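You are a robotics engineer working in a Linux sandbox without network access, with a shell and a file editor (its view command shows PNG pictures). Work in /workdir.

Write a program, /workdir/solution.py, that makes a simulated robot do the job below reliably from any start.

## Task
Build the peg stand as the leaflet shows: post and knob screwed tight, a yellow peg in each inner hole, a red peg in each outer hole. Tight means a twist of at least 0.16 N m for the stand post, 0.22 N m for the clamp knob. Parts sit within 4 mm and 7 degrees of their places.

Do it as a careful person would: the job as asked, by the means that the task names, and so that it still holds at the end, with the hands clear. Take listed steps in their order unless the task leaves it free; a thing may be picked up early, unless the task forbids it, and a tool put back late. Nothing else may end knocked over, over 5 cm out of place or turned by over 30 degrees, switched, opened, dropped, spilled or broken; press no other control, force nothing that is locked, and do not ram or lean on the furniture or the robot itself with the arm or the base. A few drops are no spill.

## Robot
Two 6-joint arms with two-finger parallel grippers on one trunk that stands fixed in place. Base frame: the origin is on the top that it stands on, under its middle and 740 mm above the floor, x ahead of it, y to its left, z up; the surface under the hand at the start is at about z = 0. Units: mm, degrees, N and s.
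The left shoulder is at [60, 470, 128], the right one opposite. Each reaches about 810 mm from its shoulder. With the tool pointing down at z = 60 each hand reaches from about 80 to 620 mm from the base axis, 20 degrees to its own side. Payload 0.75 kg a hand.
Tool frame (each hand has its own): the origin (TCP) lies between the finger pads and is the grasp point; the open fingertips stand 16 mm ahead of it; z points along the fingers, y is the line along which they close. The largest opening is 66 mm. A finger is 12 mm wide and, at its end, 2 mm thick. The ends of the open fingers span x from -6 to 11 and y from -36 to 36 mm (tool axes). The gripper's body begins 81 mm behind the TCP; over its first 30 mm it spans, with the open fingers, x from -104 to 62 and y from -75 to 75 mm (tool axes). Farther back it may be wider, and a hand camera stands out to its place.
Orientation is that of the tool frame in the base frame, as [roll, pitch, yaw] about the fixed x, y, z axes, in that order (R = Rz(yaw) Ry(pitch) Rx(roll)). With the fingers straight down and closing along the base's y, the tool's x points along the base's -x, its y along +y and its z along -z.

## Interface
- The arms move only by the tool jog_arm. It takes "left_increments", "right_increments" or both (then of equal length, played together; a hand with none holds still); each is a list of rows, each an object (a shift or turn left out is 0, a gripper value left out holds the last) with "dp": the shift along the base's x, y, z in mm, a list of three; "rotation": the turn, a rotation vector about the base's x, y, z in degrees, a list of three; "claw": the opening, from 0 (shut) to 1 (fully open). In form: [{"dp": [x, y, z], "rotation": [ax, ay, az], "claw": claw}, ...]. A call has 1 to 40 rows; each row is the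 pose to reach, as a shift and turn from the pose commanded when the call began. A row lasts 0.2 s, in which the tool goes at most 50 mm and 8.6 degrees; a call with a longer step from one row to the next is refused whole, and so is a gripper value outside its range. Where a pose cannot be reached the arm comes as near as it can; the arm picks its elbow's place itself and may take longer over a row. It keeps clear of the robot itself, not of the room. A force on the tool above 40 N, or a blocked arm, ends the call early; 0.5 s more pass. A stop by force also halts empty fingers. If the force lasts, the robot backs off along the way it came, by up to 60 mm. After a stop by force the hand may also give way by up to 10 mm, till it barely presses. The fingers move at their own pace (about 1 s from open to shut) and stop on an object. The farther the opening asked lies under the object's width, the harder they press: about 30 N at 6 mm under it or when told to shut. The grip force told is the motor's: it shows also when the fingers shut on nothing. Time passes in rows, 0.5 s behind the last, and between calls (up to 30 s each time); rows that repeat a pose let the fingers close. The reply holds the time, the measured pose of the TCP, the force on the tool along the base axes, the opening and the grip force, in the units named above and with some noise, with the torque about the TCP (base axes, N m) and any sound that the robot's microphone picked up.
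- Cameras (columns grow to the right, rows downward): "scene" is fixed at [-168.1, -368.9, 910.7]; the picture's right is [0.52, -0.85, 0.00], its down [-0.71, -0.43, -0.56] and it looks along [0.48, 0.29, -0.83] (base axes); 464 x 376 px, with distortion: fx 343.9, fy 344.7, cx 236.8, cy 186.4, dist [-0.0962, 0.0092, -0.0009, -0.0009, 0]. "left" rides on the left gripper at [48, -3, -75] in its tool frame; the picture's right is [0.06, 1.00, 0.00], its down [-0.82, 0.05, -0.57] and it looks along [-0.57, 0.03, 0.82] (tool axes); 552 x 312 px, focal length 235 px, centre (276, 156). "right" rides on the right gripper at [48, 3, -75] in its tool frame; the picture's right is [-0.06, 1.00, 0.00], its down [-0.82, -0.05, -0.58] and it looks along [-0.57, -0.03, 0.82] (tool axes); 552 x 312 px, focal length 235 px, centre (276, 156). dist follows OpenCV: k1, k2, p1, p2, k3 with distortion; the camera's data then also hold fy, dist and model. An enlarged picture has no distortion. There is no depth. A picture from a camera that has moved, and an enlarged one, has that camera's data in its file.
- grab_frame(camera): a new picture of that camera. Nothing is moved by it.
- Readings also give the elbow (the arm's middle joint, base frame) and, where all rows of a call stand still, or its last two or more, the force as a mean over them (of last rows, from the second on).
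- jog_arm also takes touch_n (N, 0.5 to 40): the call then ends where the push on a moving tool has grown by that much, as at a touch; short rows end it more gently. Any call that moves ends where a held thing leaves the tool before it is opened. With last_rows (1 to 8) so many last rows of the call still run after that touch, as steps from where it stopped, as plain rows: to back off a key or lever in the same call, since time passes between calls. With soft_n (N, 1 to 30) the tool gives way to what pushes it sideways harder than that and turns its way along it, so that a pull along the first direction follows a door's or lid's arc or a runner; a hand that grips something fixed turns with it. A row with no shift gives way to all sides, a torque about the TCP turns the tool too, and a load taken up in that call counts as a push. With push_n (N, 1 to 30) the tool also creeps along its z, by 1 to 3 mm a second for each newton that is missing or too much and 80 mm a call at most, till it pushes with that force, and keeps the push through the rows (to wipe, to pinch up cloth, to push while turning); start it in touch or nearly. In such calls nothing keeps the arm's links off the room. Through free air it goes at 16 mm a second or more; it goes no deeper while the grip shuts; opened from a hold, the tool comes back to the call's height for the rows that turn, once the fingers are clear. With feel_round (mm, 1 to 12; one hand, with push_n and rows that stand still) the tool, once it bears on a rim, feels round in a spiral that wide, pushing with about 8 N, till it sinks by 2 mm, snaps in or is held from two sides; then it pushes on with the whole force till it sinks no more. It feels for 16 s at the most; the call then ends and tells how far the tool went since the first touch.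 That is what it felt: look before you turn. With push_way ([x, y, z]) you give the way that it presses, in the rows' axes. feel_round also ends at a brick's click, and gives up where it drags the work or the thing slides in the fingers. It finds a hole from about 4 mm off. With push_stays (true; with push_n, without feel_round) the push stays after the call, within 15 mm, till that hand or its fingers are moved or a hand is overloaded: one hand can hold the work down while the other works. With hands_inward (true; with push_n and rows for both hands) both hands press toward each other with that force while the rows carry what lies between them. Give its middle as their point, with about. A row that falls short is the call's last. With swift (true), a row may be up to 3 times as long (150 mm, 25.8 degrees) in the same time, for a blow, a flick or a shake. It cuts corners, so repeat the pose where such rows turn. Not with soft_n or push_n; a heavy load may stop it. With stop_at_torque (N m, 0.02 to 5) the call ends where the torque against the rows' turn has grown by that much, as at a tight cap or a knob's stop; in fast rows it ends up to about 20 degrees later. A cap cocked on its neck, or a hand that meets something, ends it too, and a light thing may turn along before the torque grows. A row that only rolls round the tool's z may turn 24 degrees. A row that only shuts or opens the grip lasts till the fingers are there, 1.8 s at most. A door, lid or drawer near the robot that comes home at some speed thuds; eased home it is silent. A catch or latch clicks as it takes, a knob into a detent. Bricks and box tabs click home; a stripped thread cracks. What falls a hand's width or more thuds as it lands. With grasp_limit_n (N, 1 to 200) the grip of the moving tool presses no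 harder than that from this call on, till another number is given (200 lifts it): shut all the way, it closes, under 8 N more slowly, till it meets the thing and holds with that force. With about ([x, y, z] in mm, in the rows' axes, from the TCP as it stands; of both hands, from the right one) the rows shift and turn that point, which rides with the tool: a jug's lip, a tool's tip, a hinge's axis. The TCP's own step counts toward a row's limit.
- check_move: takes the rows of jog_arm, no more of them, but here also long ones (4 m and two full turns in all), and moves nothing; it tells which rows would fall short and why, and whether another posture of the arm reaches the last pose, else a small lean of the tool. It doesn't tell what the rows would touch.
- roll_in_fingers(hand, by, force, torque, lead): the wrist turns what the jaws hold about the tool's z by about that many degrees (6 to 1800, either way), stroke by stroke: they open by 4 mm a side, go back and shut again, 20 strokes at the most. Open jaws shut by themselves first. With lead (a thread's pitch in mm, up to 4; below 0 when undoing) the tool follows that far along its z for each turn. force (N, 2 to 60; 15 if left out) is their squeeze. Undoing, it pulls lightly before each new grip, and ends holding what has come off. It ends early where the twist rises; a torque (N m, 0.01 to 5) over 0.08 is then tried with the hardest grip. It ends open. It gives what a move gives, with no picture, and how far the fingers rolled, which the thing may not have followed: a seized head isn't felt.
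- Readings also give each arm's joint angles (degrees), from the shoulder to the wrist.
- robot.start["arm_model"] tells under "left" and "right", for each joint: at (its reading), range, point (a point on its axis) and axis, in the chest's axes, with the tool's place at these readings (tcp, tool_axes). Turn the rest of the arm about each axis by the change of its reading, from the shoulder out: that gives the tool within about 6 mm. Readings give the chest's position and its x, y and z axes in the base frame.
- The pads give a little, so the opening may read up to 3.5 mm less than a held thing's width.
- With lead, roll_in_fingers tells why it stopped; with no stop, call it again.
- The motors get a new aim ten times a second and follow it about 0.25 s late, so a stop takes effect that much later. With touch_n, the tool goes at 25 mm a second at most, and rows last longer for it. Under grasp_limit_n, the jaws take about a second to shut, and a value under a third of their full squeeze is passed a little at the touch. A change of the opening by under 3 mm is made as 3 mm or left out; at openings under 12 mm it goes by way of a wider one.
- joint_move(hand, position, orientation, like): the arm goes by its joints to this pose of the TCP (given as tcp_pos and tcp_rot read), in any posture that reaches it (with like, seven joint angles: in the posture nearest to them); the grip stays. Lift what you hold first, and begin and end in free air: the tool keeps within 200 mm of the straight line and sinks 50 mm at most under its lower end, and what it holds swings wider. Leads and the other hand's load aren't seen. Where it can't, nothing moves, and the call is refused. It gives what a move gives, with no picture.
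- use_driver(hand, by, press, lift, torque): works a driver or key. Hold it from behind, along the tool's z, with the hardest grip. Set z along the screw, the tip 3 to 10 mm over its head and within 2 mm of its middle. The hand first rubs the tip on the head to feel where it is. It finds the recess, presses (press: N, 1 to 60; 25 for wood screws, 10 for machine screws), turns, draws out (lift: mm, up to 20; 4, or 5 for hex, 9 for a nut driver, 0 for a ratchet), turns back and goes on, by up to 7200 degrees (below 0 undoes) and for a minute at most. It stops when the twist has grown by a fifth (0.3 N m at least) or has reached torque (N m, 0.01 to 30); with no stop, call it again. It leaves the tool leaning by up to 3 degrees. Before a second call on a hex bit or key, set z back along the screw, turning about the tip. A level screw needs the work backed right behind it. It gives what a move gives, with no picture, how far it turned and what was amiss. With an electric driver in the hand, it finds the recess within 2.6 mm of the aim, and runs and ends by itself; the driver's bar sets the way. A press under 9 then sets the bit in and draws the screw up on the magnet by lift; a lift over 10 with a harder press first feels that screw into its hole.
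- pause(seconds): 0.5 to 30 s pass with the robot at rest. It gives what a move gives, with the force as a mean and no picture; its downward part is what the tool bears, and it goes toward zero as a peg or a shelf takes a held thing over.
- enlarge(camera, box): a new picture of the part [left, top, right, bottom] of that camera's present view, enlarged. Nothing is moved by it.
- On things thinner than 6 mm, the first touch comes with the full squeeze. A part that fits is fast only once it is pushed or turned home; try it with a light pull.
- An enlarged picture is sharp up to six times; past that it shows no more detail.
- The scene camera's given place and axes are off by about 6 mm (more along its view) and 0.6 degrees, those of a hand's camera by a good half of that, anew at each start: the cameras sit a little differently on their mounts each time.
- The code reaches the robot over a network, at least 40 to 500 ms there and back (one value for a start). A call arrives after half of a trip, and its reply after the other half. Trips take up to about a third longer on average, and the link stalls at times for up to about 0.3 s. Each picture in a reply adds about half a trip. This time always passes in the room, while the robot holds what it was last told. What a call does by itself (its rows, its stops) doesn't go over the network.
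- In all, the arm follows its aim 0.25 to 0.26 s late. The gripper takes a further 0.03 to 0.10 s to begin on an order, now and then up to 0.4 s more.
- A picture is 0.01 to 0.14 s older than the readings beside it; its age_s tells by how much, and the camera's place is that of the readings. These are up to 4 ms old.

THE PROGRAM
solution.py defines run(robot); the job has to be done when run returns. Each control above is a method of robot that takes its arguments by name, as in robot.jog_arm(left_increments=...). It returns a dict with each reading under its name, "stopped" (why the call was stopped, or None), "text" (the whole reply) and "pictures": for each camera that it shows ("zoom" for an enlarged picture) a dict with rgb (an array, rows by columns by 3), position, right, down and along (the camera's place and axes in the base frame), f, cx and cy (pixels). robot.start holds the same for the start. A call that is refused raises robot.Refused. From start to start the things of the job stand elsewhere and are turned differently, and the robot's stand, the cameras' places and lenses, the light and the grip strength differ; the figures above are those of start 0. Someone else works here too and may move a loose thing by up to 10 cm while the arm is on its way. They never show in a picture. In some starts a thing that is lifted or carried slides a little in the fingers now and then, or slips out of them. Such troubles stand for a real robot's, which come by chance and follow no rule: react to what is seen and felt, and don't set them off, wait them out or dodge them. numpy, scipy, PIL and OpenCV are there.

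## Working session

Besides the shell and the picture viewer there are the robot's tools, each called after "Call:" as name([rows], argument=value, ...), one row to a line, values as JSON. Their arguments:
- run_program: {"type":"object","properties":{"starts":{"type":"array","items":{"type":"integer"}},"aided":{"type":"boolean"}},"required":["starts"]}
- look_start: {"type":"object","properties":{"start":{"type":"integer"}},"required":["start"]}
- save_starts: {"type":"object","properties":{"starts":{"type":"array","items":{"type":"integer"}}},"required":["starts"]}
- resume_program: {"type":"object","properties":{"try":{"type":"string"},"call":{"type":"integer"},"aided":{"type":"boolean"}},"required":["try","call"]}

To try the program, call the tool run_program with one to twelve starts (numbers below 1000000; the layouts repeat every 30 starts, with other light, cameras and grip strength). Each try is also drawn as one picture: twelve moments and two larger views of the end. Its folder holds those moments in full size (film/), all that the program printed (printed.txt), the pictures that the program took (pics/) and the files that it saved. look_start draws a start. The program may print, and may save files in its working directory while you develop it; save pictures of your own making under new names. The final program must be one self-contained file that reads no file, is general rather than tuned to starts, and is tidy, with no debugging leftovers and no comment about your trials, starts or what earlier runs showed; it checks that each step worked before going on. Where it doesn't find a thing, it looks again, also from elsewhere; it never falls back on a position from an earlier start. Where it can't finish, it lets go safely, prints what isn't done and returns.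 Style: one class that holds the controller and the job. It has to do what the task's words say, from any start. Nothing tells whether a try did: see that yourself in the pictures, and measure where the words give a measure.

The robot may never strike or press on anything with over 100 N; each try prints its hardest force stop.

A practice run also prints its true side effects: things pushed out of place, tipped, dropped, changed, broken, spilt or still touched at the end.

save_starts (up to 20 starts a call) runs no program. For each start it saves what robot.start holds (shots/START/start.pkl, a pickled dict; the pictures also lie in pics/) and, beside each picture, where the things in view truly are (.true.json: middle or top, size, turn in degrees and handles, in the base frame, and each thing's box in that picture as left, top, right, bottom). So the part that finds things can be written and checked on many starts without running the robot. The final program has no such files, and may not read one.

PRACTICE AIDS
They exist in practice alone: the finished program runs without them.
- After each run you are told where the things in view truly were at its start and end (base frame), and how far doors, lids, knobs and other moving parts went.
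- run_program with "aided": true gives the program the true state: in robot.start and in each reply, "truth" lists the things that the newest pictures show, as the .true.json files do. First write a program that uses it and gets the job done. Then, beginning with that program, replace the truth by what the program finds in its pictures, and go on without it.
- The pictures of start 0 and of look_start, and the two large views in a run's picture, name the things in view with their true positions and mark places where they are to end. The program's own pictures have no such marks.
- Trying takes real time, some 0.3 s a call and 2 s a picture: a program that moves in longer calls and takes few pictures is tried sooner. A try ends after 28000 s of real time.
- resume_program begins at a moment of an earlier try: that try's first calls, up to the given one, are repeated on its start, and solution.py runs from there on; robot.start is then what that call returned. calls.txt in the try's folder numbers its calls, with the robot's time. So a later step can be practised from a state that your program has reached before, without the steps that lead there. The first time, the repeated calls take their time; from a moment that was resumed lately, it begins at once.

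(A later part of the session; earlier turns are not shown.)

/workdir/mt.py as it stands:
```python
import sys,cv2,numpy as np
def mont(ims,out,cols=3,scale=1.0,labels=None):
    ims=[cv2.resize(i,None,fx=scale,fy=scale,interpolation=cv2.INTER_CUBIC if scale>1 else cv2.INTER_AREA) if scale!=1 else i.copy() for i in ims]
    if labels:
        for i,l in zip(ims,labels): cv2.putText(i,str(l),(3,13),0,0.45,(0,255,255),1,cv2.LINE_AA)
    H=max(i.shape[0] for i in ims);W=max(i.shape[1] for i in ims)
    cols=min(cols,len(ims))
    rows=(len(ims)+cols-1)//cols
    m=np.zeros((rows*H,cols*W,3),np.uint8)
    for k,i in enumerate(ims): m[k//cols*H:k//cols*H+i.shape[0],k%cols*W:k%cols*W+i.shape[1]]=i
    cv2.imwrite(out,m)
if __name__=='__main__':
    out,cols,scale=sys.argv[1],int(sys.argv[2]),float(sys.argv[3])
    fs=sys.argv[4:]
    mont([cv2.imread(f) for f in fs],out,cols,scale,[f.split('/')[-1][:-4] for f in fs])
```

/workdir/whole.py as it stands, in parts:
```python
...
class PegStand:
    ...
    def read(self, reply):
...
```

```bash
cd /workdir; P=runs/054_start255/pics; python mt.py v/m255.png 3 1 $P/199_zoom.png $P/201_zoom.png $P/210_zoom.png $P/216_zoom.png $P/218_zoom.png $P/230_zoom.png; sed -n '/def inspect/,$p' src/k_stand.py; sed -n 297,340p src/g_job.py; grep -n "^FITS" src/*.py
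```

```text
    def inspect(self):
        """Takes the hands clear, and sees that the stand is whole and each peg still hangs in its hole."""
        for hand in HANDS:
            self.park(hand)
        fits = self.overlook_stand()
        if np.mean([*fits.values()] or 0) < FITS:
            self.lose("foot")
        for name in [name for name in self.seated if PARTS[name] in PEGS and fits.get(name, 0) < FITS + 0.1]:
            self.check_seat(self.reviewer(name), name)
        self.inspected = True

    def next_step(self):
        """The first thing that is still to be done, in the leaflet's order, as a function; or None."""
        if "foot" in self.lost:
            return self.seek_stand
        for name in PARTS:
            if name in self.meant and name not in self.parts:
                return functools.partial(self.seek_in_place, name)
            if name not in self.parts:
                return functools.partial(self.seek, name, self.lost.get(name, (0, 0)))
        for name, socket in self.seated.items():
            if socket.proud and socket.presses < 4:
                return functools.partial(self.press_home, name)
        holding = next((hand for hand in HANDS if self.arms[hand].held), None)
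        for kind in SEATS:
            loose = any(PARTS[name] == kind and name not in self.seated for name in PARTS)
            if not loose and (kind not in SCREWS or kind in self.tight):
                continue
            if holding:
                fitting = PARTS[self.arms[holding].held] == kind and self.arms[holding].mishaps < MOST_MISHAPS
                return functools.partial(self.fit_part, kind) if fitting else functools.partial(self.put_aside, holding)
            side = SIDES[SEATS[kind].on == "arm"]
            if side != self.side and not self.stands_near(*side):
                return functools.partial(self.slide_stand, *side)
            self.side = side
            return functools.partial(self.fit_part if loose else self.screw, kind)
        return None if self.inspected else self.inspect

    def back_out(self, hand):
        """Takes a hand out of close quarters, back along its fingers or up, where that gives it more room."""
        arm, obstacles, T = self.arms[hand], self.obstacles(hand), self.at(hand)
        for way in (Z, -T[:3, 2])[::1 if arm.held else -1]:
            postures = [edge_toward(arm, shifted(T, length * way), arm.q)[0] for length in (0, 12, 24, 36)]
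            now, *rooms = (self.room(hand, q, obstacles, load=self.load(hand)) for q in postures)
            if now < 12 and min(rooms) > now - 3 and rooms[-1] > now - 1:
                return self.glide(hand, shifted(T, 36 * way), pace=8, slack=np.inf)

    def recover(self):
        """Frees the hands after a step has failed, and sees whether the mat or the stand has moved."""
        for hand, arm in sorted(self.arms.items(), key=lambda item: bool(item[1].held)):
            if arm.held:
                arm.mishaps += 1
                self.set_jaws(hand, 0)
                if arm.opening < 6:
                    self.forget(arm.held)
            self.back_out(hand)
        self.see_mat(3)
        if "foot" in self.parts and np.mean([*self.overlook_stand().values()] or 1) < 0.8 * FITS:
            self.lost["foot"] = self.at("foot", "mat")[:2, 3]

    def work(self):
        """Does step after step, and gives up only after many of them have failed."""
        failures, step = 0, self.survey
        while step and failures < MOST_FAILURES:
            try:
                step()
            except (Trouble, self.robot.Refused) as trouble:
                print(f"Trying again: {trouble}.")
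                failures += 1
                with contextlib.suppress(Trouble, self.robot.Refused):
                    self.recover()
            step = self.next_step()
        for hand in HANDS:
            with contextlib.suppress(Trouble, self.robot.Refused):
                if self.arms[hand].held:
                    self.put_aside(hand)
                self.park(hand)
        undone = [f"{name} not in its place" for name in PARTS if name != "foot" and name not in self.seated]
        undone += [f"{name} not pressed home" for name, socket in self.seated.items() if socket.proud]
        undone += [f"{name} not tight" for name in SCREWS if name not in self.tight]
        undone += ["the finished stand not seen"] * (not self.inspected)
        print("Not done: " + ", ".join(undone) if undone else "The peg stand is built.")


def run(robot):
    PegStand(robot).work()
    def rate(self, view, name, T):
        """Tries a pose for a part with all it carries, and marks how well that fits a picture."""
        self.parts[name].T = T
        sights = [sighting(view, other, self.parts[other].model) for other in self.family(name)]
        surprise = fit(self.world, sights, least=0.3)[2]
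        trust = np.concatenate([np.zeros(10), *(s.edges.trust for s in sights if s.edges is not None)])
        return trust.mean() - surprise / 1000 - max(0, self.sunk(name) - 6) / 50

    def match(self, view, name=None, rivals=()):
        """Updates the estimate from a picture, and gives how well (0 to 1) each part in view fits.

        Rivals are other poses for one part; one in which it fits clearly better is taken."""
        view.screens = (view.robot + [("mat", model, pose()) for model in (*RAILS, *RACKS, LEAFLET)]
                        + [(other, part.model, pose()) for other, part in self.parts.items()])
        if len(rivals):
            poses, margin = [self.parts[name].T, *rivals], 0.09 if PARTS[name] == "arm" else 0.04
            present, *marks = (self.rate(view, name, T) for T in poses)
            self.parts[name].T = poses[np.argmax([max(present + margin, 0.45), *marks])]
        sights = [sighting(view, other, part.model) for other, part in self.parts.items()]
        sights += [sighting(view, "mat", model) for model in (MAT, *RAILS, *RACKS)]
        if view.hand:
            sights += [sighting(view, view.hand + " fingers", tip) for tip in self.arms[view.hand].model.tips]
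        delta, cov, view.surprise = fit(self.world, sights)
        if view.surprise < 150:
            absorb(self.world, delta, cov)
        self.mat, view.pose = self.at("mat"), self.at(view.camera, "mat")
        view.robot = [(None, model, self.at(owner, "mat") @ place) for owner, model, place in view.robot]
        view.sights = [s for s in sights if s.edges is not None]
        return collections.defaultdict(float, {s.name: s.quality * (view.surprise < 150 and not other_colour(s, PARTS.get(s.name)))
                                               for s in view.sights})

    def sunk(self, name):
        """How far a part, as it is thought to lie, reaches into the mat or the table."""
        corners = carry(self.at(name, "mat"), self.parts[name].model.corners)
        return max(0, (ground(1.02 * corners) - corners[:, 2]).max())

    def family(self, name):
        """A part and all that it carries."""
        return [name] + [child for other, part in self.parts.items() if part.parent == name for child in self.family(other)]

    def look(self, hand, name, rivals=()):
        return self.match(self.picture(hand, carry(self.at(name), self.parts[name].model.corners), 15), name, rivals)

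    def viewpoint(self, hand, points, distances, wish):
```

View /workdir/v/m255.png

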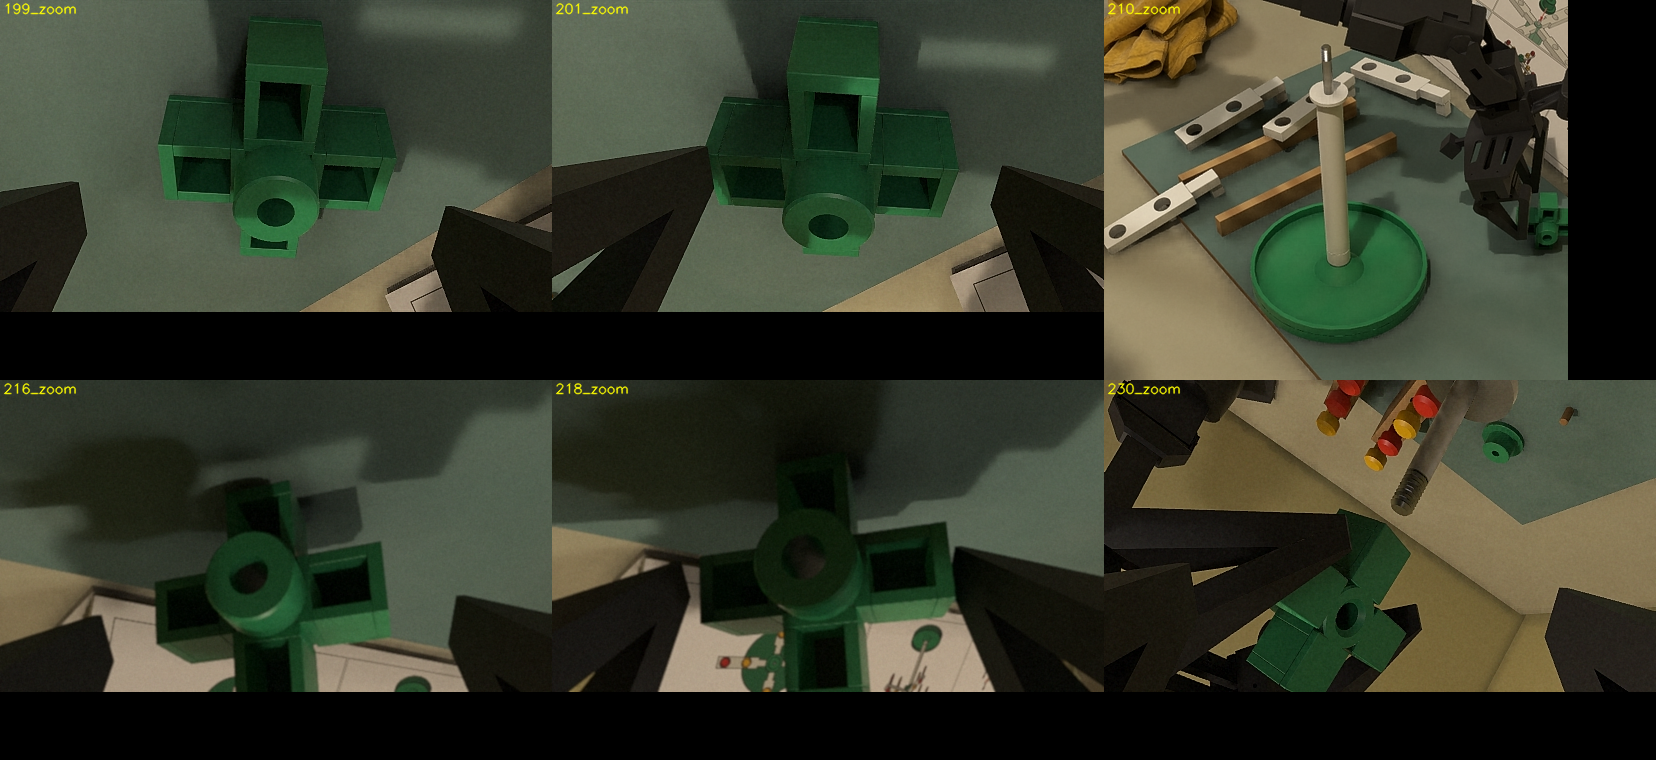

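```bash
cd /workdir; grep -n "FITS *[,=]" src/*.py | head -3; grep -n -A9 "^RESTS\|^LOOKALIKES\|^LYING\|^ALIKE" src/*.py | cut -c1-220; sed -n '/^def templates/,$p' src/f_find.py; sed -n '/^def sighting/,$p' src/e_world.py; sed -n 256,296p src/g_job.py
```

```text
src/g_job.py:12:CANOPY, STAND_HEIGHT, HOVER, FITS, STROKE = 255.0, 295.0, 22.0, 0.55, 300 * DEG
src/f_find.py:45:LYING, OVER = hinge(Y, 90 * DEG), hinge(X, 180 * DEG)
src/f_find.py-46-# The ways in which each part can rest: its axes, the height at which its outline is, and its period in degrees.
src/f_find.py:47:RESTS = {"foot": [(EYE, 24, 1)], "post": [(LYING, 21, 360), (EYE, 207, 1)],
src/f_find.py-48-         "hub": [(EYE, 24, 90), (OVER, 34, 90), (LYING @ hinge(Z, 45 * DEG), 34, 360)],
src/f_find.py-49-         "knob": [(EYE, 16, 1), (OVER, 26, 1), (hinge(Y, 115 * DEG), 26, 360)],
src/f_find.py-50-         "arm": [(hinge(X, k * DEG), 28, 360) for k in (0, 45, 90, 180, -90, -45)],
src/f_find.py-51-         **{colour: [(EYE, 76, 1), (hinge(Y, 85 * DEG), 17, 360)] for colour in ("red", "yellow")}}
src/f_find.py-52-
src/f_find.py-53-
src/f_find.py-54-def colour_maps(view):
src/f_find.py-55-    """How strongly (0 to 1) each pixel has each of the parts' colours, and which pixels show the table's top."""
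src/f_find.py-56-    free = np.ones(view.rgb.shape[:2], np.float32)
--
src/f_grasp.py:6:ALIKE = {**dict.fromkeys(SHAPES, ROUND), **dict.fromkeys(PEGS, ROUND[::12]), "hub": ROUND[::6], "arm": ROUND[:1]}  # turns that change nothing
src/f_grasp.py:7:LOOKALIKES = {"arm": spin(X, np.array([math.pi]), -6 * Z),
src/f_grasp.py-8-              **dict.fromkeys(PEGS, np.concatenate([ROUND[2:12:2], pose(np.outer([5, 10, 16, 23, 30, 38, 46], Z))]))}
src/f_grasp.py-9-# Where the pads may close: the point between them, the line along which they close, the width there, a cost for
src/f_grasp.py-10-# putting the part in when it is held there, and the least and greatest angle of the fingers from straight down.
src/f_grasp.py-11-PEG_HOLDS = [((0, 0, z), T[:3, 1], 25, *rest) for T in ROUND[:12] for z, *rest in ((74, 0, 0, 60), (68, 1, 70, 110))]
src/f_grasp.py-12-HOLDS = {"post": [((0, 0, z), Y, 22, abs(z - 105) / 60, 0, 180) for z in (75, 105, 135)],
src/f_grasp.py-13-         "hub": [((0, 0, 13), Y, 58, 0, 0, 180), ((-21, 0, 13), Y, 17, 0.8, -170, 180)],
src/f_grasp.py-14-         "knob": [((0, 0, 19), Y, 31.8, 0, 0, 70), ((0, 0, 14), Y, 31.8, 1, 80, 120), ((0, 0, 2), Y, 48.4, 3, 0, 180)],
src/f_grasp.py-15-         "arm": [((x, 0, -6), *rest, -170, 180) for x, *rest in ((45, Y, 27, 0), (89, Y, 27, 2.5), (43, Z, 11.3, 0.5), (89, Z, 11.3, 2.5))],
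src/f_grasp.py-16-         **dict.fromkeys(PEGS, PEG_HOLDS)}
def templates(kind, rest):
    """For one way of lying: the part's turns, and for each what its outline from above adds and takes."""
    R, _, period = RESTS[kind][rest]
    wide = body([solid for solid in SHAPES[kind].solids if np.ptp(solid, axis=0)[:2].max() > 8])
    size, found = 2 * int(np.linalg.norm((wide.corners - wide.middle) @ R[:2].T, axis=1).max() / STEP) + 9, []
    for yaw in np.arange(0, period, min(15, 450 / wide.radius)) * DEG:
        T = pose(R=hinge(Z, yaw) @ R) @ pose(-wide.middle)
        inside = np.zeros((size, size), np.float32)
        for solid in wide.solids:
            fill_outline(inside, carry(T, solid)[:, 1::-1] / STEP + size // 2)
        inside = cv2.erode(inside, np.ones((2, 2)))
        band = cv2.dilate(inside, np.ones((7, 7))) - cv2.dilate(inside, np.ones((3, 3)))
        found.append((T, inside / inside.sum() - band / band.sum()))
    return found


def height_under(points, supports):
    """The height of the highest of the supports, or else of the table, under each point."""
    eye, heights = np.r_[points.mean(0)[:2], 2e4], np.zeros(len(points))
    for model, T in supports:
        share = ray_entry(model.planes, carry(inverse(T), eye), carry(inverse(T), points * [1, 1, 0]))
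        heights = np.maximum(heights, eye[2] * (1 - share))
    return heights


def lay_down(model, T, known):
    """The pose in which a part comes to rest when it is let down from T."""
    middle, points = carry(T, model.middle), carry(T, model.skin)
    supports = [(m, pose()) for m in (MAT, *RAILS)] + [other for other in known if 0 < height_under(middle[None], [other]) < 60]
    slopes = np.c_[np.ones(len(points)), points[:, :2] - middle[:2]]
    rise, dx, dy = linprog([1, 0, 0], -slopes, points[:, 2] - height_under(points, supports),
                           bounds=[(None, None), *[(-0.25, 0.25)] * 2]).x
    return pose(middle + rise * Z, turn([dy, -dx, 0])) @ pose(-middle) @ T


def test_pose(views, kind, T, sd, known):
    """Fits a part to the pictures from a guess of its pose, and marks the fit from 0 to 1."""
    model, world, sights = SHAPES[kind], Record(nodes={}, cov=np.zeros((0, 0))), []
    part = put(world, "part", None, T, np.zeros(6), model)
    loosen(world, "part", sd)
    for i, stored in enumerate(views):
        view = Record(**{**vars(stored), "camera": i, "screens": stored.robot + [(None, *other) for other in known]})
        put(world, i, None, view.pose, spread(1.0, 0.05))
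        sight = sighting(view, "part", model)
        find_edges(world, sight, None, {})
        if sight.edges is not None and sight.edges.share > 0.25:
            sights.append(sight)
    sights = sorted(sights, key=lambda s: -len(s.edges.points) * s.edges.share)[:5]
    delta, cov, surprise = fit(world, sights, least=0.3)
    absorb(world, delta, cov)
    fitting, count, coloured, outer = 0.0, 15, 0, 8
    for edges, view in [(s.edges, s.view) for s in sights if s.edges is not None]:
        aside = edges.normals * (1.5 + 1.5 * edges.scale[:, None])
        inside, outside = (sample(view.colours[COLOUR[kind]], (edges.pixels + s * aside)[:, None]) for s in (-1, 1))
        fitting, count = fitting + edges.trust.sum(), count + len(edges.trust)
        coloured, outer = coloured + ((inside - outside)[edges.outer] > 0.08).sum(), outer + edges.outer.sum()
    return Record(mark=min(fitting / count - surprise / 1000, coloured / outer + 0.1), T=part.T, cov=world.cov[part.at, part.at])


def find_part(views, kind, known, least):
    """The best fit (in the mat's frame) of one more part of a kind beside the known ones, or None."""
    model, guesses = SHAPES[kind], []
    alike = [other for other in known if (other[0].tint == model.tint).all()]
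    known = known + [(m, pose()) for m in (*RAILS, *RACKS, LEAFLET)]
    maps = {level: mosaic(views, COLOUR[kind], level, alike) for _, level, _ in RESTS[kind]}
    for rest, (_, level, _) in enumerate(RESTS[kind]):
        for T, template in templates(kind, rest):
            score = cv2.filter2D(maps[level], -1, template, borderType=cv2.BORDER_CONSTANT)
            for _ in range(3):
                cell = np.unravel_index(score.argmax(), score.shape)
                place = np.r_[np.array(cell) * STEP - FIELD, 0]
                guesses.append(Record(score=score[cell], rest=rest, T=shifted(T, place), place=place, upright=level > 50))
                cv2.circle(score, (int(cell[1]), int(cell[0])), 8, -1.0, -1)
    guesses = sorted((g for g in guesses if g.score > 0.12 and clearance(CLOTH.planes, [g.place + 20 * Z]) > 0), key=lambda g: -g.score)
    for _ in range(6):
        if not guesses:
            break
        first, tried, fits = guesses[0], [], []
        for g in [g for g in guesses if norm(g.place - first.place) < 25 and g.score > 0.9 * first.score - 0.12]:
            if all(g.rest != other.rest or gap_between(g.T, other.T)[1] > 100 * DEG for other in tried):
                tried.append(g)
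                T = shifted(g.T, (MAT_TOP - carry(g.T, model.corners)[:, 2].min()) * Z) if g.upright else lay_down(model, g.T, known)
                fits.append(test_pose(views, kind, T, spread((5, 5, 1), 0.7) if g.upright else spread((4, 4, 5), (5, 5, 4)), known))
        best = max(fits, key=lambda found: found.mark)
        if best.mark > least:
            return best
        guesses = [g for g in guesses if norm(g.place - first.place) >= 25]
    return None
def sighting(view, name, model):
    return Record(view=view, name=name, model=model, quality=0.0, edges=None)


def rough_fit(world, sights):
    """Slides each part into its place in the picture, the least doubtful first."""
    delta, cov, waiting = np.zeros(len(world.cov)), world.cov, []
    known = {}
    for sight in sights:
        T, J = find_edges(world, sight, delta, known)
        if sight.edges is not None:
            sight.doubt = math.sqrt(np.trace(pixel_doubt(sight, T, J, cov)[1]))
            waiting.append((sight.doubt / (np.ptp(sight.edges.pixels, axis=0).min() + 5) / sight.edges.share, sight))
    waiting = [sight for _, sight in sorted(waiting, key=lambda pair: pair[0])]
    for sight in waiting:
        if sight.doubt < 2.5:
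            continue
        T, J = find_edges(world, sight, delta, {})
        if sight.edges is None:
            continue
        rows, flat = pixel_doubt(sight, T, J, cov)
        if np.trace(flat) > 2.5 ** 2:
            normals = sight.edges.normals
            noise = 2.0 ** 2 * np.linalg.inv(normals.T @ normals / len(normals) + 1e-3 * np.eye(2))
            gain = cov @ rows.T @ np.linalg.inv(flat + noise)
            delta, cov = delta + gain @ best_slide(sight.view, [sight.edges], flat), cov - gain @ rows @ cov
    return delta, waiting


def fit(world, sights, least=0.55):
    """Fits the parts' edges in the pictures. Gives the errors, their covariance and how surprising they are."""
    delta, sights = rough_fit(world, sights)
    size = len(world.cov)
    information, pull = np.zeros((size, size)), np.zeros(size)
    for reach, blurs, floor in ((9, (4.5, 3.2, 2.3), 0), (6, (2.2, 1.7, 1.3), 0), (4, (1.2, 1.0), 0.8 * least),
                                (3, (0.9, 0.9), least)):
        known = {}
        for sight in sights:
            find_edges(world, sight, delta, known)
            sight.quality = 0.0
        sights = [s for s in sights if s.edges is not None]
        for sight in sights:
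            trace_edges(sight.view, sight.edges, reach)
        for blur in blurs:
            information, pull, known = np.zeros((size, size)), np.zeros(size), {}
            for sight in sights:
                T, J = relative(world, sight, delta, known)
                H, g, sight.quality = edge_equations(sight.view, sight.edges, T, blur)
                if sight.quality >= floor:
                    information += J.T @ H @ J
                    pull += J.T @ g
            pull = np.linalg.solve(np.eye(size) + information @ world.cov, pull + information @ delta)
            delta = world.cov @ pull
    return delta, np.linalg.solve(np.eye(size) + world.cov @ information, world.cov), float(delta @ pull)
    def picture(self, camera, points=None, margin=12.0):
        """An enlarged picture that shows these points, or else the camera's whole view."""
        lens = self.lenses[camera]
        low, high = np.zeros(2), lens.size
        if points is not None:
            seen = carry(inverse(self.at(camera + " camera")), points)
            pixels, border = project(lens, seen), margin * lens.f / np.maximum(seen[:, 2:], 40)
            low, high = (pixels - border).min(0).clip(0, lens.size), (pixels + border).max(0).clip(0, lens.size)
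        size = (lens.size * np.clip(((high - low) / lens.size).max(), 1 / 5, 1)).round()
        corner = ((low + high - size) / 2).clip(0, lens.size - size).round()
        view = make_view(self.robot.enlarge(camera=camera, box=[int(v) for v in (*corner, *(corner + size))])["pictures"]["zoom"])
        view.camera, view.hand, view.robot = camera + " camera", camera if camera in HANDS else None, [(None, TRUNK, pose())]
        for hand, arm in self.arms.items():
            if hand == camera:
                arm.residue = inverse(chain(hand, arm.q)[0]) @ view.told @ inverse(arm.mount)
                view.robot.append((hand + " fingers", arm.model.fingers, pose()))
            else:
                view.robot.append((hand + " fingers", arm.model.body, pose()))
                view.robot += [(None, *link) for link in zip((UPPER_ARM_BODY, FOREARM_BODY), link_poses(hand, arm.q))]
        return view

    def see_fingers(self, view):
        """Finds how a hand's camera sits on its mount from where the fingers show, and tells whether they fit."""
        view.screens = view.robot
        sights = [sighting(view, view.hand + " fingers", tip) for tip in self.arms[view.hand].model.tips]
        delta, cov, _ = fit(self.world, sights)
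        fitting = min(sight.quality for sight in sights) > FITS + 0.15
        if fitting:
            absorb(self.world, delta, cov)
        return fitting

    def orient(self, view, reach, degrees):
        """Brings a camera and the mat roughly into line."""
        (C, G_camera), (M, G_mat) = locate(self.world, view.camera), locate(self.world, "mat")
        found = find_mat(view, C, M, reach, np.arange(-degrees, degrees + 0.1) * DEG)
        ways = sight_lines(view, view.size * [[0.3, 0.15], [0.7, 0.15], [0.5, 0.55]]) @ C[:3, :3].T
        points = C[:3, 3] + ways * (MAT_TOP - C[2, 3]) / ways[:, 2:]
        seen, expected = carry(inverse(C), points), carry(inverse(C) @ M @ inverse(found), points)
        rows = np.vstack([pixel_rows(view, p) for p in expected]) @ adjoint(inverse(C)) @ (G_mat - G_camera)
        correct(self.world, rows, (project(view, seen) - project(view, expected)).ravel(), np.repeat(6 * view.f / seen[:, 2], 2))
```

```bash
cd /workdir; cat devjob.py | head -150; cat mk; cat lib.py | head -40; ls runs | tail -40 | tr '\n' ' '
```

```text
"""development wrapper: logging and checkpoints"""
from lib import *
import traceback
np.set_printoptions(linewidth=200,suppress=True,precision=1)
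KIND={'weighted foot':'foot','arm hub':'hub','clamp knob':'knob','red hanging peg':'red','yellow hanging peg':'yellow','peg arm':'arm','stand post':'post'}
class Tap:
    def __init__(s,robot,n=0): s.r=robot; s.n=n; s.start=robot.start; s.Refused=robot.Refused; s.t=0; s.truth=robot.start.get('truth'); s.last=None; pickle.dump(robot.start,open('start.pkl','wb')) if not hasattr(robot,'replay') else 0
    def __getattr__(s,name):
        if name.startswith('__'): raise AttributeError(name)
        def f(**k):
            s.n+=1
            try: r=getattr(s.r,name)(**k)
            except s.Refused as e: note('REFUSED',name,e,np.array(k.get('like',[])),np.array(k.get('position',[]))); s.n-=1; raise
            s.t=r.get('time_s',s.t); s.truth=r.get('truth',s.truth); s.last=r
            if name!='enlarge':
                with open('calls.pkl','ab') as fh: pickle.dump((s.n,name,k,{a:b for a,b in r.items() if a not in('text','pictures','truth')}),fh)
            extra=[l for l in r['text'].split('\n') if not l.startswith(('hardest press','stops so far','left_','right_','time_s','chest','left joints','right joints')) and name!='enlarge']
            if extra or r.get('stopped'): note('  <%s>'%name,r.get('stopped'),' | '.join(extra)[:300])
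            return r
        return f
CUR=[None]; LOG=[]
def note(*a):
    if not LOG: LOG.append(open('log.txt','a'))
    t=CUR[0]; print('[%d %.0fs]'%(t.n,t.t) if t else '',*[round(x,2) if isinstance(x,float) else x for x in a],file=LOG[0],flush=True)
import lib; lib.note=note
def pr(T): return '%s %s'%(T[:3,3],Rotation.from_matrix(T[:3,:3]).as_euler('xyz',degrees=True))
def restore(s,f):
    s.side=None; s.inspected=False; s.snags=[]; s.meant={}
    s.__dict__.update(pickle.load(open(f,'rb'))); s.__dict__.setdefault('table',s.mat)
    for a in s.arms.values(): a.__dict__.setdefault('mishaps',0)
    for n,p in s.world.nodes.items():
        if n in PARTS: p.model=SHAPES[PARTS[n]]
class Dev(PegStand):
    def __init__(s,robot,state=None):
        tap=CUR[0]=Tap(robot)
        if state:
            restore(s,state); tap.n=s.n; s.robot=tap; getattr(lib,'upgrade',lambda s:0)(s); hasattr(robot,'replay') or s.read(robot.start)
        else: super().__init__(tap)
    def save(s,tag):
        s.n=s.robot.n; d={k:v for k,v in s.__dict__.items() if k!='robot' and not callable(v)}
        pickle.dump(d,open(f'ck_{tag}.pkl','wb')); note('checkpoint',tag,'call',s.n)
    def rate(s,view,n,T):
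        r=super().rate(view,n,T); view.rates.append(r); return r
    def match(s,view,*a,**k):
        view.rates=[]; r=super().match(view,*a,**k); im=draw(view,None)
        if view.rates:
            p,*o=view.rates; i=int(np.argmax(o))
            if o[i]>p+0.03: note('  RIVAL',a[0],i,'of',len(o),'mark %.2f -> %.2f'%(p,o[i]))
        os.makedirs('o',exist_ok=True)
        with open('sights.pkl','ab') as fh: pickle.dump((s.robot.n,{x.name:(s.at(x.name,view.camera),x.quality) for x in view.sights}),fh)
        for x in view.sights: draw(view,x.edges,im)
        cv2.imwrite('o/%04d.jpg'%s.robot.n,im,[1,85])
        note('  see',view.camera[0],'f%d'%view.f,'chi %.0f'%view.surprise,' '.join('%s:%.0f'%(x.name.replace(' fingers','F').replace(' ','').replace('yellow','y').replace('red','r'),100*x.quality) for x in view.sights if x.edges.share>0.2 and x.name!='mat'),'mat',[int(100*x.quality) for x in view.sights if x.name=='mat' and len(x.edges.points)>25])
        return r
    def terr(s,n):
        """estimate less truth"""
        if n not in s.parts: return ''
        c=carry(s.at(n),s.parts[n].model.middle); tr=[t for t in s.robot.truth or [] if KIND.get(t['name'])==PARTS[n]]
        if not tr: return '%s at %s'%(n,c)
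        t=min(tr,key=lambda t:norm(t['centre']-c))
        return '%s true %s tilt %s yaw %.0f err %s dtilt %.1f'%(n,np.array(t['centre']),t['tilt'],t['yaw'],c-t['centre'],angle_between(s.at(n)[:3,2],Z)/DEG-t['tilt'])
    def est(s,n):
        T=s.at(n); return '%s mid %s z %s yaw %.1f'%(n,carry(T,s.parts[n].model.middle),T[:3,2]/DEG,bearing(T[:3,0])/DEG)
    def err(s,h,T):
        A=s.at(h); return '%s %s'%(A[:3,3]-T[:3,3],turn_vector(A@inverse(T))/DEG)
    def F(s,h): return 'F %s M %s'%(s.arms[h].force,(s.arms[h].torque*100))
    def lead(s,h,path,push=None,**k):
        a=s.arms[h]; before=(a.q.copy(),a.lag.copy(),a.touching,a.drag.copy()); r=super().lead(h,path,push,**k)
        with open('leads.pkl','ab') as fh: pickle.dump((s.robot.n,h,before,np.array(path),push,a.q.copy(),bool(r['stopped']),a.held),fh)
        return r
    def glide(s,h,goal,*a,**k):
        d=goal[:3,3]-s.at(h)[:3,3]; r=super().glide(h,goal,*a,**k); note('   glide',h[0],d,'err',s.err(h,goal),'F',s.arms[h].force,'push' if 'push' in k else ''); return r
    def roll(s,h,*a,**k):
        r=super().roll(h,*a,**k); note('   roll',h[0],'%.0f'%(s.arms[h].q[5]/DEG),'twist %.2f'%s.twist(h),'F',s.arms[h].force,'open',s.arms[h].opening); return r
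    def set_jaws(s,h,o,*a):
        r=super().set_jaws(h,o,*a); note('   jaws',h[0],o,'->',s.arms[h].opening,r[h+'_gripper_force']); return r
    def travel(s,h,g):
        n=s.robot.n; t=time.process_time(); super().travel(h,g); note('   travel',h[0],traceback.extract_stack()[-2].name,g/DEG,'calls',s.robot.n-n,'miss %.1f'%sweep(g-s.arms[h].q),'cpu %.1f'%(time.process_time()-t))
    def look(s,h,n,*a):
        r=super().look(h,n,*a); note('    ',s.terr(n)); return r
    def see_stand(s,h,p,*a):
        r=super().see_stand(h,p,*a); n=s.arms[other_hand(h)].held or list(s.seated)[-1]; note('    ',s.terr(n))
        so=getattr(s,'socket',None)
        if so and so.on in s.parts and n in s.parts:
            T=inverse(so.T)@s.at(n,so.on); tip=SEATS[PARTS[n]].tip
            note('    ',s.terr(so.on),'| tip',carry(T,tip)-tip,'lean',T[:2,2]/DEG,'sd',np.sqrt(np.diag(doubt(s.world,n,so.on,tip))[:3]))
        return r
    def pick(s,n,st):
        note('PICK',n,st.hand,'cost %.1f'%st.cost,'w',st.hold.width,'T',st.hold.T[:3,3],'tilt %.0f'%(st.hold.tilt/DEG)); super().pick(n,st); note('  picked, slip',s.err(st.hand,s.at(n)@st.hold.T))
    def insert(s,st,so):
        s.socket=so; note('INSERT',s.arms[st.hand].held,st.hand,so.on,so.index,'cost %.1f'%st.cost); super().insert(st,so)
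    def put_down(s,st): note('PUT DOWN',st.hand,pr(inverse(s.mat)@st.frame)); super().put_down(st)
    def next_step(s):
        s.steps=getattr(s,'steps',0)+1; s.save('%02d'%s.steps); st=super().next_step()
        if st and not hasattr(st,'func'): st=functools.partial(lambda _,f=st:f(),0); st.func.__name__=st.func.__defaults__[0].__name__
        tr={KIND.get(t['name']):t for t in s.robot.truth or []}; note('  yaws',*['%s %s'%(k,tr[k]['yaw']) for k in ('foot','post','hub','knob') if k in tr])
        if st: note('STEP',st.func.__name__,st.args)
        if getattr(s,'fails',0)>=getattr(lib,'STOP_FAILS',99) or (st and getattr(lib,'STOP_AT',None) in [(st.func.__name__,st.args[0])]): raise Stop
        return st
    def recover(s):
        e=sys.exc_info()[1]; s.fails=getattr(s,'fails',0)+1
        note('TROUBLE',e,[f.name for f in traceback.extract_tb(e.__traceback__)][1:]); super().recover()
class Stop(BaseException): pass
def go(robot,state=None):
    j=Dev(robot,state)
    if state: j.survey=lambda:0; j.fails=0
    try: j.work()
    except Stop: print('stopped')
    except Exception: note('CRASH',traceback.format_exc()); print('CRASH',traceback.format_exc()[-400:])

class Faulty(Dev):
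    """drops carried parts on purpose, to exercise the recovery"""
    def plan_faults(s):
        foot=[t['centre'] for t in s.robot.truth if t['name']=='weighted foot'][0]
        s.rng=np.random.default_rng(int(abs(s.robot.start['left_tcp_pos'][0]*10+s.robot.start['right_tcp_pos'][1]*1000)))
        s.faults=lib.FAULTS(s.rng,foot); s.picks=collections.Counter(); s.due=None; note('FAULTS',s.faults,os.getcwd())
    def pick(s,n,st):
        s.due=None; loose=s.parts[n].parent=='mat'; super().pick(n,st); k=PARTS[n]
        if loose: s.picks[k]+=1; s.due=s.faults.pop((k,s.picks[k]),None)
    def swing(s,h,goal,*a):
        arm=s.arms[h]
        if s.due is None or not arm.held: return super().swing(h,goal,*a)
        line=np.linspace(arm.q,goal,60); d=np.r_[0,np.cumsum(np.linalg.norm(np.diff(chain(h,line)[0][:,:3,3],axis=0),axis=1))]
        if d[-1]<s.due: s.due-=d[-1]; return super().swing(h,goal,*a)
        i=np.searchsorted(d,s.due); s.due=None
        while i>0 and abs(line[i,4])<STRAIGHT_WRIST: i-=1
        if i>0: super().swing(h,line[i],*a)
        note('INJECT',arm.held,s.est(arm.held)); s.set_jaws(h,arm.opening+10); s.robot.pause(seconds=0.5); s.set_jaws(h,0)
        raise Trouble('injected drop')
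def go_faulty(robot):
    j=Faulty(robot); j.plan_faults()
    try: j.work()
    except Stop: print('stopped')
    except Exception: note('CRASH',traceback.format_exc()); print('CRASH',traceback.format_exc()[-400:])
#!/bin/bash
# mk [state] [fails] [stop_at]
cat > /workdir/solution.py <<E
import sys; sys.path.insert(0,'/workdir')
import devjob, lib
def run(robot):
    lib.STOP_FAILS=${2:-4}; lib.STOP_AT=${3:-None}
    devjob.go(robot, state=$( [ -n "$1" ] && echo "'/workdir/runs/$1.pkl'" || echo None))
E
import glob,pickle,json,sys,os,time
_src=''.join(open(_f).read() for _f in sorted(glob.glob('/workdir/src/[a-z]_*.py')))
try:
    if open('/workdir/whole.py').read()!=_src: raise OSError
except OSError: open('/workdir/whole.py','w').write(_src)
exec(compile(_src,'/workdir/whole.py','exec'))
from mt import mont
def draw(view,edges,im=None,col=None,k=1):
    if im is None: im=cv2.resize(np.clip(view.rgb,0,255).astype(np.uint8)[...,::-1],None,fx=k,fy=k,interpolation=cv2.INTER_CUBIC).copy()
    if edges is None: return im
    tr=getattr(edges,'trust',np.ones(len(edges.pixels)))
    for p,t in zip(edges.pixels,tr):
        c=col or ((255,0,255) if t>0.5 else (0,0,255))
        cv2.circle(im,tuple((((p+0.5)*k-0.5)*8).round().astype(int)),6,c,-1,cv2.LINE_AA,3)
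    return im
def doubt(world, name, within, point=(0, 0, 0)):
    """The covariance of a frame's point and turn against another frame, in the base's axes."""
    T, G = locate(world, name)
    J = adjoint(pose(-carry(T, point))) @ (G - locate(world, within)[1])
    return J @ world.cov @ J.T


049_start232 049_start236 050_start240 050_start241 050_start242 050_start243 050_start244 050_start245 050_start246 050_start247 050_start248 050_start249 050_start250 050_start251 051_start217 052_start217 053_start200 053_start201 053_start204 053_start208 053_start209 053_start217 053_start222 053_start224 053_start226 053_start228 053_start229 053_start236 054_start252 054_start253 054_start254 054_start255 054_start256 054_start257 054_start258 054_start259 054_start260 054_start261 054_start262 054_start263 
```

```bash
cd /workdir; grep -n -A22 "PICK hub" runs/053_start200/log.txt | cut -c1-200 | head -40; cat > t60.py <<'E'
import glob,re,collections,numpy as np
# quality at the looks in pick (two before the grip), and in check_hold
D=collections.defaultdict(list); grips=collections.Counter(); bad=collections.Counter()
for f in sorted(glob.glob('runs/04[3-9]*/log.txt')+glob.glob('runs/053*/log.txt')):
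    L=open(f).read().split('\n')
    for i,l in enumerate(L):
        m=re.search(r'PICK (\w+)( \d)? (left|right) cost \S+ w (\S+)',l)
        if not m: continue
        key=(m[1].replace('yellow','y').replace('red','r')+(m[2] or '').strip()); k=0; kind=m[1]+' '+m[4]
        for l2 in L[i+1:]:
            if 'TROUBLE' in l2:
                if 'rightly' in l2 or 'does not get' in l2: bad[kind]+=1; print(f,l2[:90])
                break
            if 'picked' in l2: grips[kind]+=1; break
            if ' see ' in l2:
                q=re.search(r' %s:(\d+)'%key,l2); D[kind,k].append(int(q[1]) if q else -1); k+=1
for k in sorted(D): print(k,len(D[k]),sorted(D[k])[:14],np.median(D[k]))
print(grips,bad)
E
python t60.py
```

```text
162:[148 284s] PICK hub left cost 0.3 w 58 T [-2.7  0.  19.6] tilt 10
163-[150 292s]    travel r park [ -9.7 -23.9  99.8   1.5 103.1  -7. ] calls 2 miss 7.2 cpu 0.1
164-[151 294s]    jaws l 66.0 -> 65.7 0.1
165-[153 302s]    travel l pick [-35.6  22.9  87.    0.4  59.5 154. ] calls 2 miss 3.3 cpu 0.1
166-[154 302s]   see l f475 chi 2 hub:86 leftF:87 leftF:89 mat [81]
167-[154 302s]      hub true [472. 184.  25.] tilt 0 yaw 79 err [-3.   1.2  1. ] dtilt 0.7
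168-[155 304s]    glide l [  3.6  -0.6 -33.4] err [-3.2  1.2 -1.6] [-0.1  0.2  0.3] F [-0.2 -0.4  2.5] 
169-[156 304s]   see l f376 chi 0 hub:86 leftF:87 leftF:89 mat [86]
170-[156 304s]      hub true [472. 184.  25.] tilt 0 yaw 79 err [-2.8  1.3  1.3] dtilt 0.6
171-[157 306s]    glide l [  7.2  -1.6 -16.2] err [ 2.6 -1.1  3.5] [ 0.5  0.1 -0.2] F [-6.8  3.1  1. ] 
172-[158 308s]    glide l [-2.6  1.1 -3.5] err [-1.8  0.5 -0.9] [-0.4 -0.1  0.1] F [ 8.5 -5.4 -2.4] 
173-[159 309s]    glide l [ 1.8 -0.5  0.9] err [-0.7  0.  -0.3] [-0.2 -0.   0. ] F [-6.2  5.9  0.6] 
174-[160 310s]    jaws l 0 -> 57.1 27.4
175-[161 313s]    glide l [ 0.  0. 60.] err [-1.   1.2 -3.4] [0.6 0.6 0. ] F [ 0.9 -1.  -4.7] 
176-[162 313s]   see l f339 chi 1 hub:87 arm1:85 leftF:88 leftF:87 mat [78, 86]
177-[162 313s]      hub true [472. 184.  83.] tilt 0 yaw 79 err [-2.9  1.   1.5] dtilt 0.4
178-[162 313s]   picked, slip [-2.   3.1 -0.6] [ -0.   -0.1 -89.8]
179-[162 313s] INSERT hub left post 0 cost 0.3
180-[165 325s]    travel l insert [-55.   19.1  45.8 -15.6 113.  -96.9] calls 3 miss 13.9 cpu 0.2
181-[166 325s]   see l f336 chi 4 foot:86 hub:84 arm1:84 arm3:85 arm4:85 leftF:88 leftF:87 mat [86, 81, 87]
182-[166 325s]      hub true [267.  87. 318.] tilt 1 yaw -52 err [-5.1  0.7  0.5] dtilt -0.2
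183-[167 327s]    jaws r 66 -> 66.0 0.1
184-[168 332s]    travel r watch [ 48.8  10.2  74.2  52.8  63.4 -33.4] calls 1 miss 8.7 cpu 0.1
runs/043_start106/log.txt [775 1522s] TROUBLE the right hand does not get to the red 2 ['fit_part', 'pick', 'pick', 
runs/043_start94/log.txt [51 111s] TROUBLE the right hand does not get to the post ['fit_part', 'pick', 'pick', 'pi
runs/043_start94/log.txt [63 127s] TROUBLE the right hand does not get to the post ['fit_part', 'pick', 'pick', 'pi
runs/043_start94/log.txt [75 144s] TROUBLE the right hand does not get to the post ['fit_part', 'pick', 'pick', 'pi
runs/043_start94/log.txt [87 162s] TROUBLE the right hand does not get to the post ['fit_part', 'pick', 'pick', 'pi
runs/043_start94/log.txt [98 178s] TROUBLE the right hand does not get to the post ['fit_part', 'pick', 'pick', 'pi
runs/043_start94/log.txt [110 195s] TROUBLE the right hand does not get to the post ['fit_part', 'pick', 'pick', 'p
runs/046_start118/log.txt [331 549s] TROUBLE the arm 4 is not rightly between the fingers ['fit_part', 'regrip', 'pi
runs/046_start135/log.txt [103 177s] TROUBLE the post is not rightly between the fingers ['fit_part', 'regrip', 'pic
runs/046_start91/log.txt [783 1540s] TROUBLE the right hand does not get to the yellow 1 ['fit_part', 'pick', 'pick
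runs/046_start91/log.txt [795 1563s] TROUBLE the right hand does not get to the yellow 1 ['fit_part', 'pick', 'pick
runs/048_start183/log.txt [193 353s] TROUBLE the left hand does not get to the arm 2 ['fit_part', 'pick', 'pick']
runs/048_start183/log.txt [203 364s] TROUBLE the left hand does not get to the arm 2 ['fit_part', 'pick', 'pick']
runs/053_start208/log.txt [340 608s] TROUBLE the arm 4 is not rightly between the fingers ['fit_part', 'regrip', 'pi
runs/053_start208/log.txt [369 663s] TROUBLE the arm 4 is not rightly between the fingers ['fit_part', 'regrip', 'pi
('arm 11.3', 0) 46 [12, 64, 64, 66, 73, 74, 74, 77, 79, 80, 80, 81, 82, 82] 85.5
('arm 11.3', 1) 45 [57, 57, 65, 68, 68, 72, 76, 78, 78, 79, 79, 80, 81, 81] 84.0
('arm 11.3', 2) 43 [43, 46, 59, 60, 61, 72, 72, 75, 75, 77, 77, 77, 77, 78] 80.0
('arm 11.3', 3) 2 [44, 62] 53.0
('arm 27', 0) 320 [3, 12, 15, 17, 19, 21, 25, 31, 74, 75, 75, 78, 80, 82] 89.0
('arm 27', 1) 309 [5, 22, 29, 30, 69, 71, 73, 75, 75, 77, 78, 78, 80, 81] 88.0
('arm 27', 2) 301 [25, 59, 68, 68, 69, 73, 73, 74, 74, 74, 74, 75, 75, 75] 85.0
('hub 17', 0) 10 [85, 86, 87, 87, 87, 88, 88, 88, 88, 88] 87.5
('hub 17', 1) 10 [21, 83, 86, 87, 87, 88, 88, 88, 88, 88] 87.5
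('hub 17', 2) 9 [83, 86, 86, 86, 87, 87, 88, 88, 89] 87.0
('hub 58', 0) 81 [15, 21, 26, 29, 86, 86, 86, 86, 86, 86, 86, 87, 87, 87] 87.0
('hub 58', 1) 77 [85, 85, 85, 86, 86, 86, 86, 86, 86, 86, 86, 86, 86, 86] 87.0
('hub 58', 2) 77 [84, 84, 84, 85, 85, 85, 85, 85, 86, 86, 86, 86, 86, 86] 87.0
('knob 31.8', 0) 87 [30, 77, 79, 81, 82, 82, 83, 83, 83, 83, 83, 83, 83, 83] 85.0
('knob 31.8', 1) 86 [79, 82, 82, 82, 83, 83, 83, 83, 83, 83, 83, 84, 84, 84] 85.0
('knob 31.8', 2) 84 [80, 81, 81, 81, 82, 82, 82, 82, 82, 82, 82, 82, 82, 82] 83.0
('post 22', 0) 91 [30, 63, 76, 76, 79, 79, 80, 80, 82, 82, 82, 82, 83, 83] 85.0
('post 22', 1) 90 [4, 73, 73, 75, 76, 80, 80, 80, 82, 82, 82, 83, 83, 83] 85.0
('post 22', 2) 80 [68, 72, 74, 74, 74, 75, 76, 76, 76, 76, 77, 77, 77, 77] 80.0
('red 25', 0) 291 [-1, -1, 1, 2, 4, 8, 57, 59, 61, 61, 62, 71, 73, 74] 83.0
('red 25', 1) 267 [64, 71, 72, 72, 72, 73, 74, 74, 74, 74, 75, 75, 75, 75] 83.0
('red 25', 2) 265 [68, 69, 70, 72, 75, 75, 75, 75, 75, 75, 76, 76, 76, 76] 83.0
('yellow 25', 0) 312 [1, 2, 2, 8, 31, 56, 62, 63, 71, 73, 75, 75, 76, 76] 82.0
('yellow 25', 1) 299 [-1, 69, 73, 73, 75, 75, 75, 75, 75, 75, 75, 76, 76, 76] 81.0
('yellow 25', 2) 296 [58, 69, 73, 74, 74, 75, 75, 75, 75, 75, 75, 75, 76, 76] 82.0
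Counter({'arm 27': 300, 'yellow 25': 296, 'red 25': 265, 'knob 31.8': 84, 'post 22': 80, 'hub 58': 77, 'arm 11.3': 43, 'hub 17': 9}) Counter({'post 22': 7, 'arm 27': 3, 'yellow 25': 2, 'arm 11.3': 2, 'red 25': 1})
```

```bash
cd /workdir; grep -n -A14 "^def make_view" src/*.py | cut -c1-200; cat runs/054_start255/pics/216_zoom.json; grep -l "find_part\|recognise" t*.py; grep -n -A30 "^def edge_equations" src/c_vision.py
```

```text
src/c_vision.py:5:def make_view(picture):
src/c_vision.py-6-    R = np.c_[picture["right"], picture["down"], picture["along"]].astype(float)
src/c_vision.py-7-    u, _, vt = np.linalg.svd(R)
src/c_vision.py-8-    rgb = cv2.GaussianBlur(np.asarray(picture["rgb"], np.float32), (0, 0), 0.8)
src/c_vision.py-9-    return Record(rgb=rgb, f=float(picture["f"]), centre=np.array([picture["cx"], picture["cy"]]) - 0.5,
src/c_vision.py-10-                  size=np.array(rgb.shape[1::-1]), told=pose(picture["position"], u @ vt))
src/c_vision.py-11-
src/c_vision.py-12-
src/c_vision.py-13-def project(view, points):
src/c_vision.py-14-    """Pixels of points given in the camera's frame."""
src/c_vision.py-15-    return points[..., :2] / np.maximum(points[..., 2:], 1e-3) * view.f + view.centre
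src/c_vision.py-16-
src/c_vision.py-17-
src/c_vision.py-18-def sight_lines(view, pixels):
src/c_vision.py-19-    pixels = np.asarray(pixels, float)
{"position": [383.9, -58.2, 84.9], "right": [-0.5561, 0.8298, 0.0469], "down": [0.1739, 0.061, 0.9828], "along": [0.8128, 0.5547, -0.1783], "f": 498.8, "cx": 273.9, "cy": 331.1, "age_s": 0.027}t4.py
t40.py
t8.py
129:def edge_equations(view, edges, T, blur):
130-    """Normal equations for a small motion of the part in the camera's frame, and the share of edges that fit.
131-
132-    The outline may look a little wider or narrower all round than it is."""
133-    seen = carry(T, edges.points)
134-    miss = edges.found - (project(view, seen) * edges.normals).sum(1)[:, None]
135-    width = np.hypot(blur, 0.2 * edges.scale)
136-    odds = edges.weight * np.exp(-0.5 * (miss / width[:, None]) ** 2)
137-    trust = odds.sum(1) / (odds.sum(1) + 0.12)
138-    miss = (odds * miss).sum(1) / (odds.sum(1) + 1e-9)
139-    push = np.c_[edges.normals, -(edges.normals * seen[:, :2]).sum(1) / seen[:, 2]] * (view.f / seen[:, 2:])
140-    rows = np.c_[push, np.cross(seen, push), miss, edges.outer]
141-    weight = trust * min(0.5, 16 / len(miss)) / ((0.5 * blur) ** 2 + (edges.slack * edges.scale) ** 2)
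142-    edges.trust, edges.miss = trust, miss
143-    sums = (rows.T * weight) @ rows
144-    sums -= np.outer(sums[7], sums[7]) / (sums[7, 7] + (0.35 + 0.06 * edges.scale.mean()) ** -2)
145-    return sums[:6, :6], sums[:6, 6], float(trust.mean())
```

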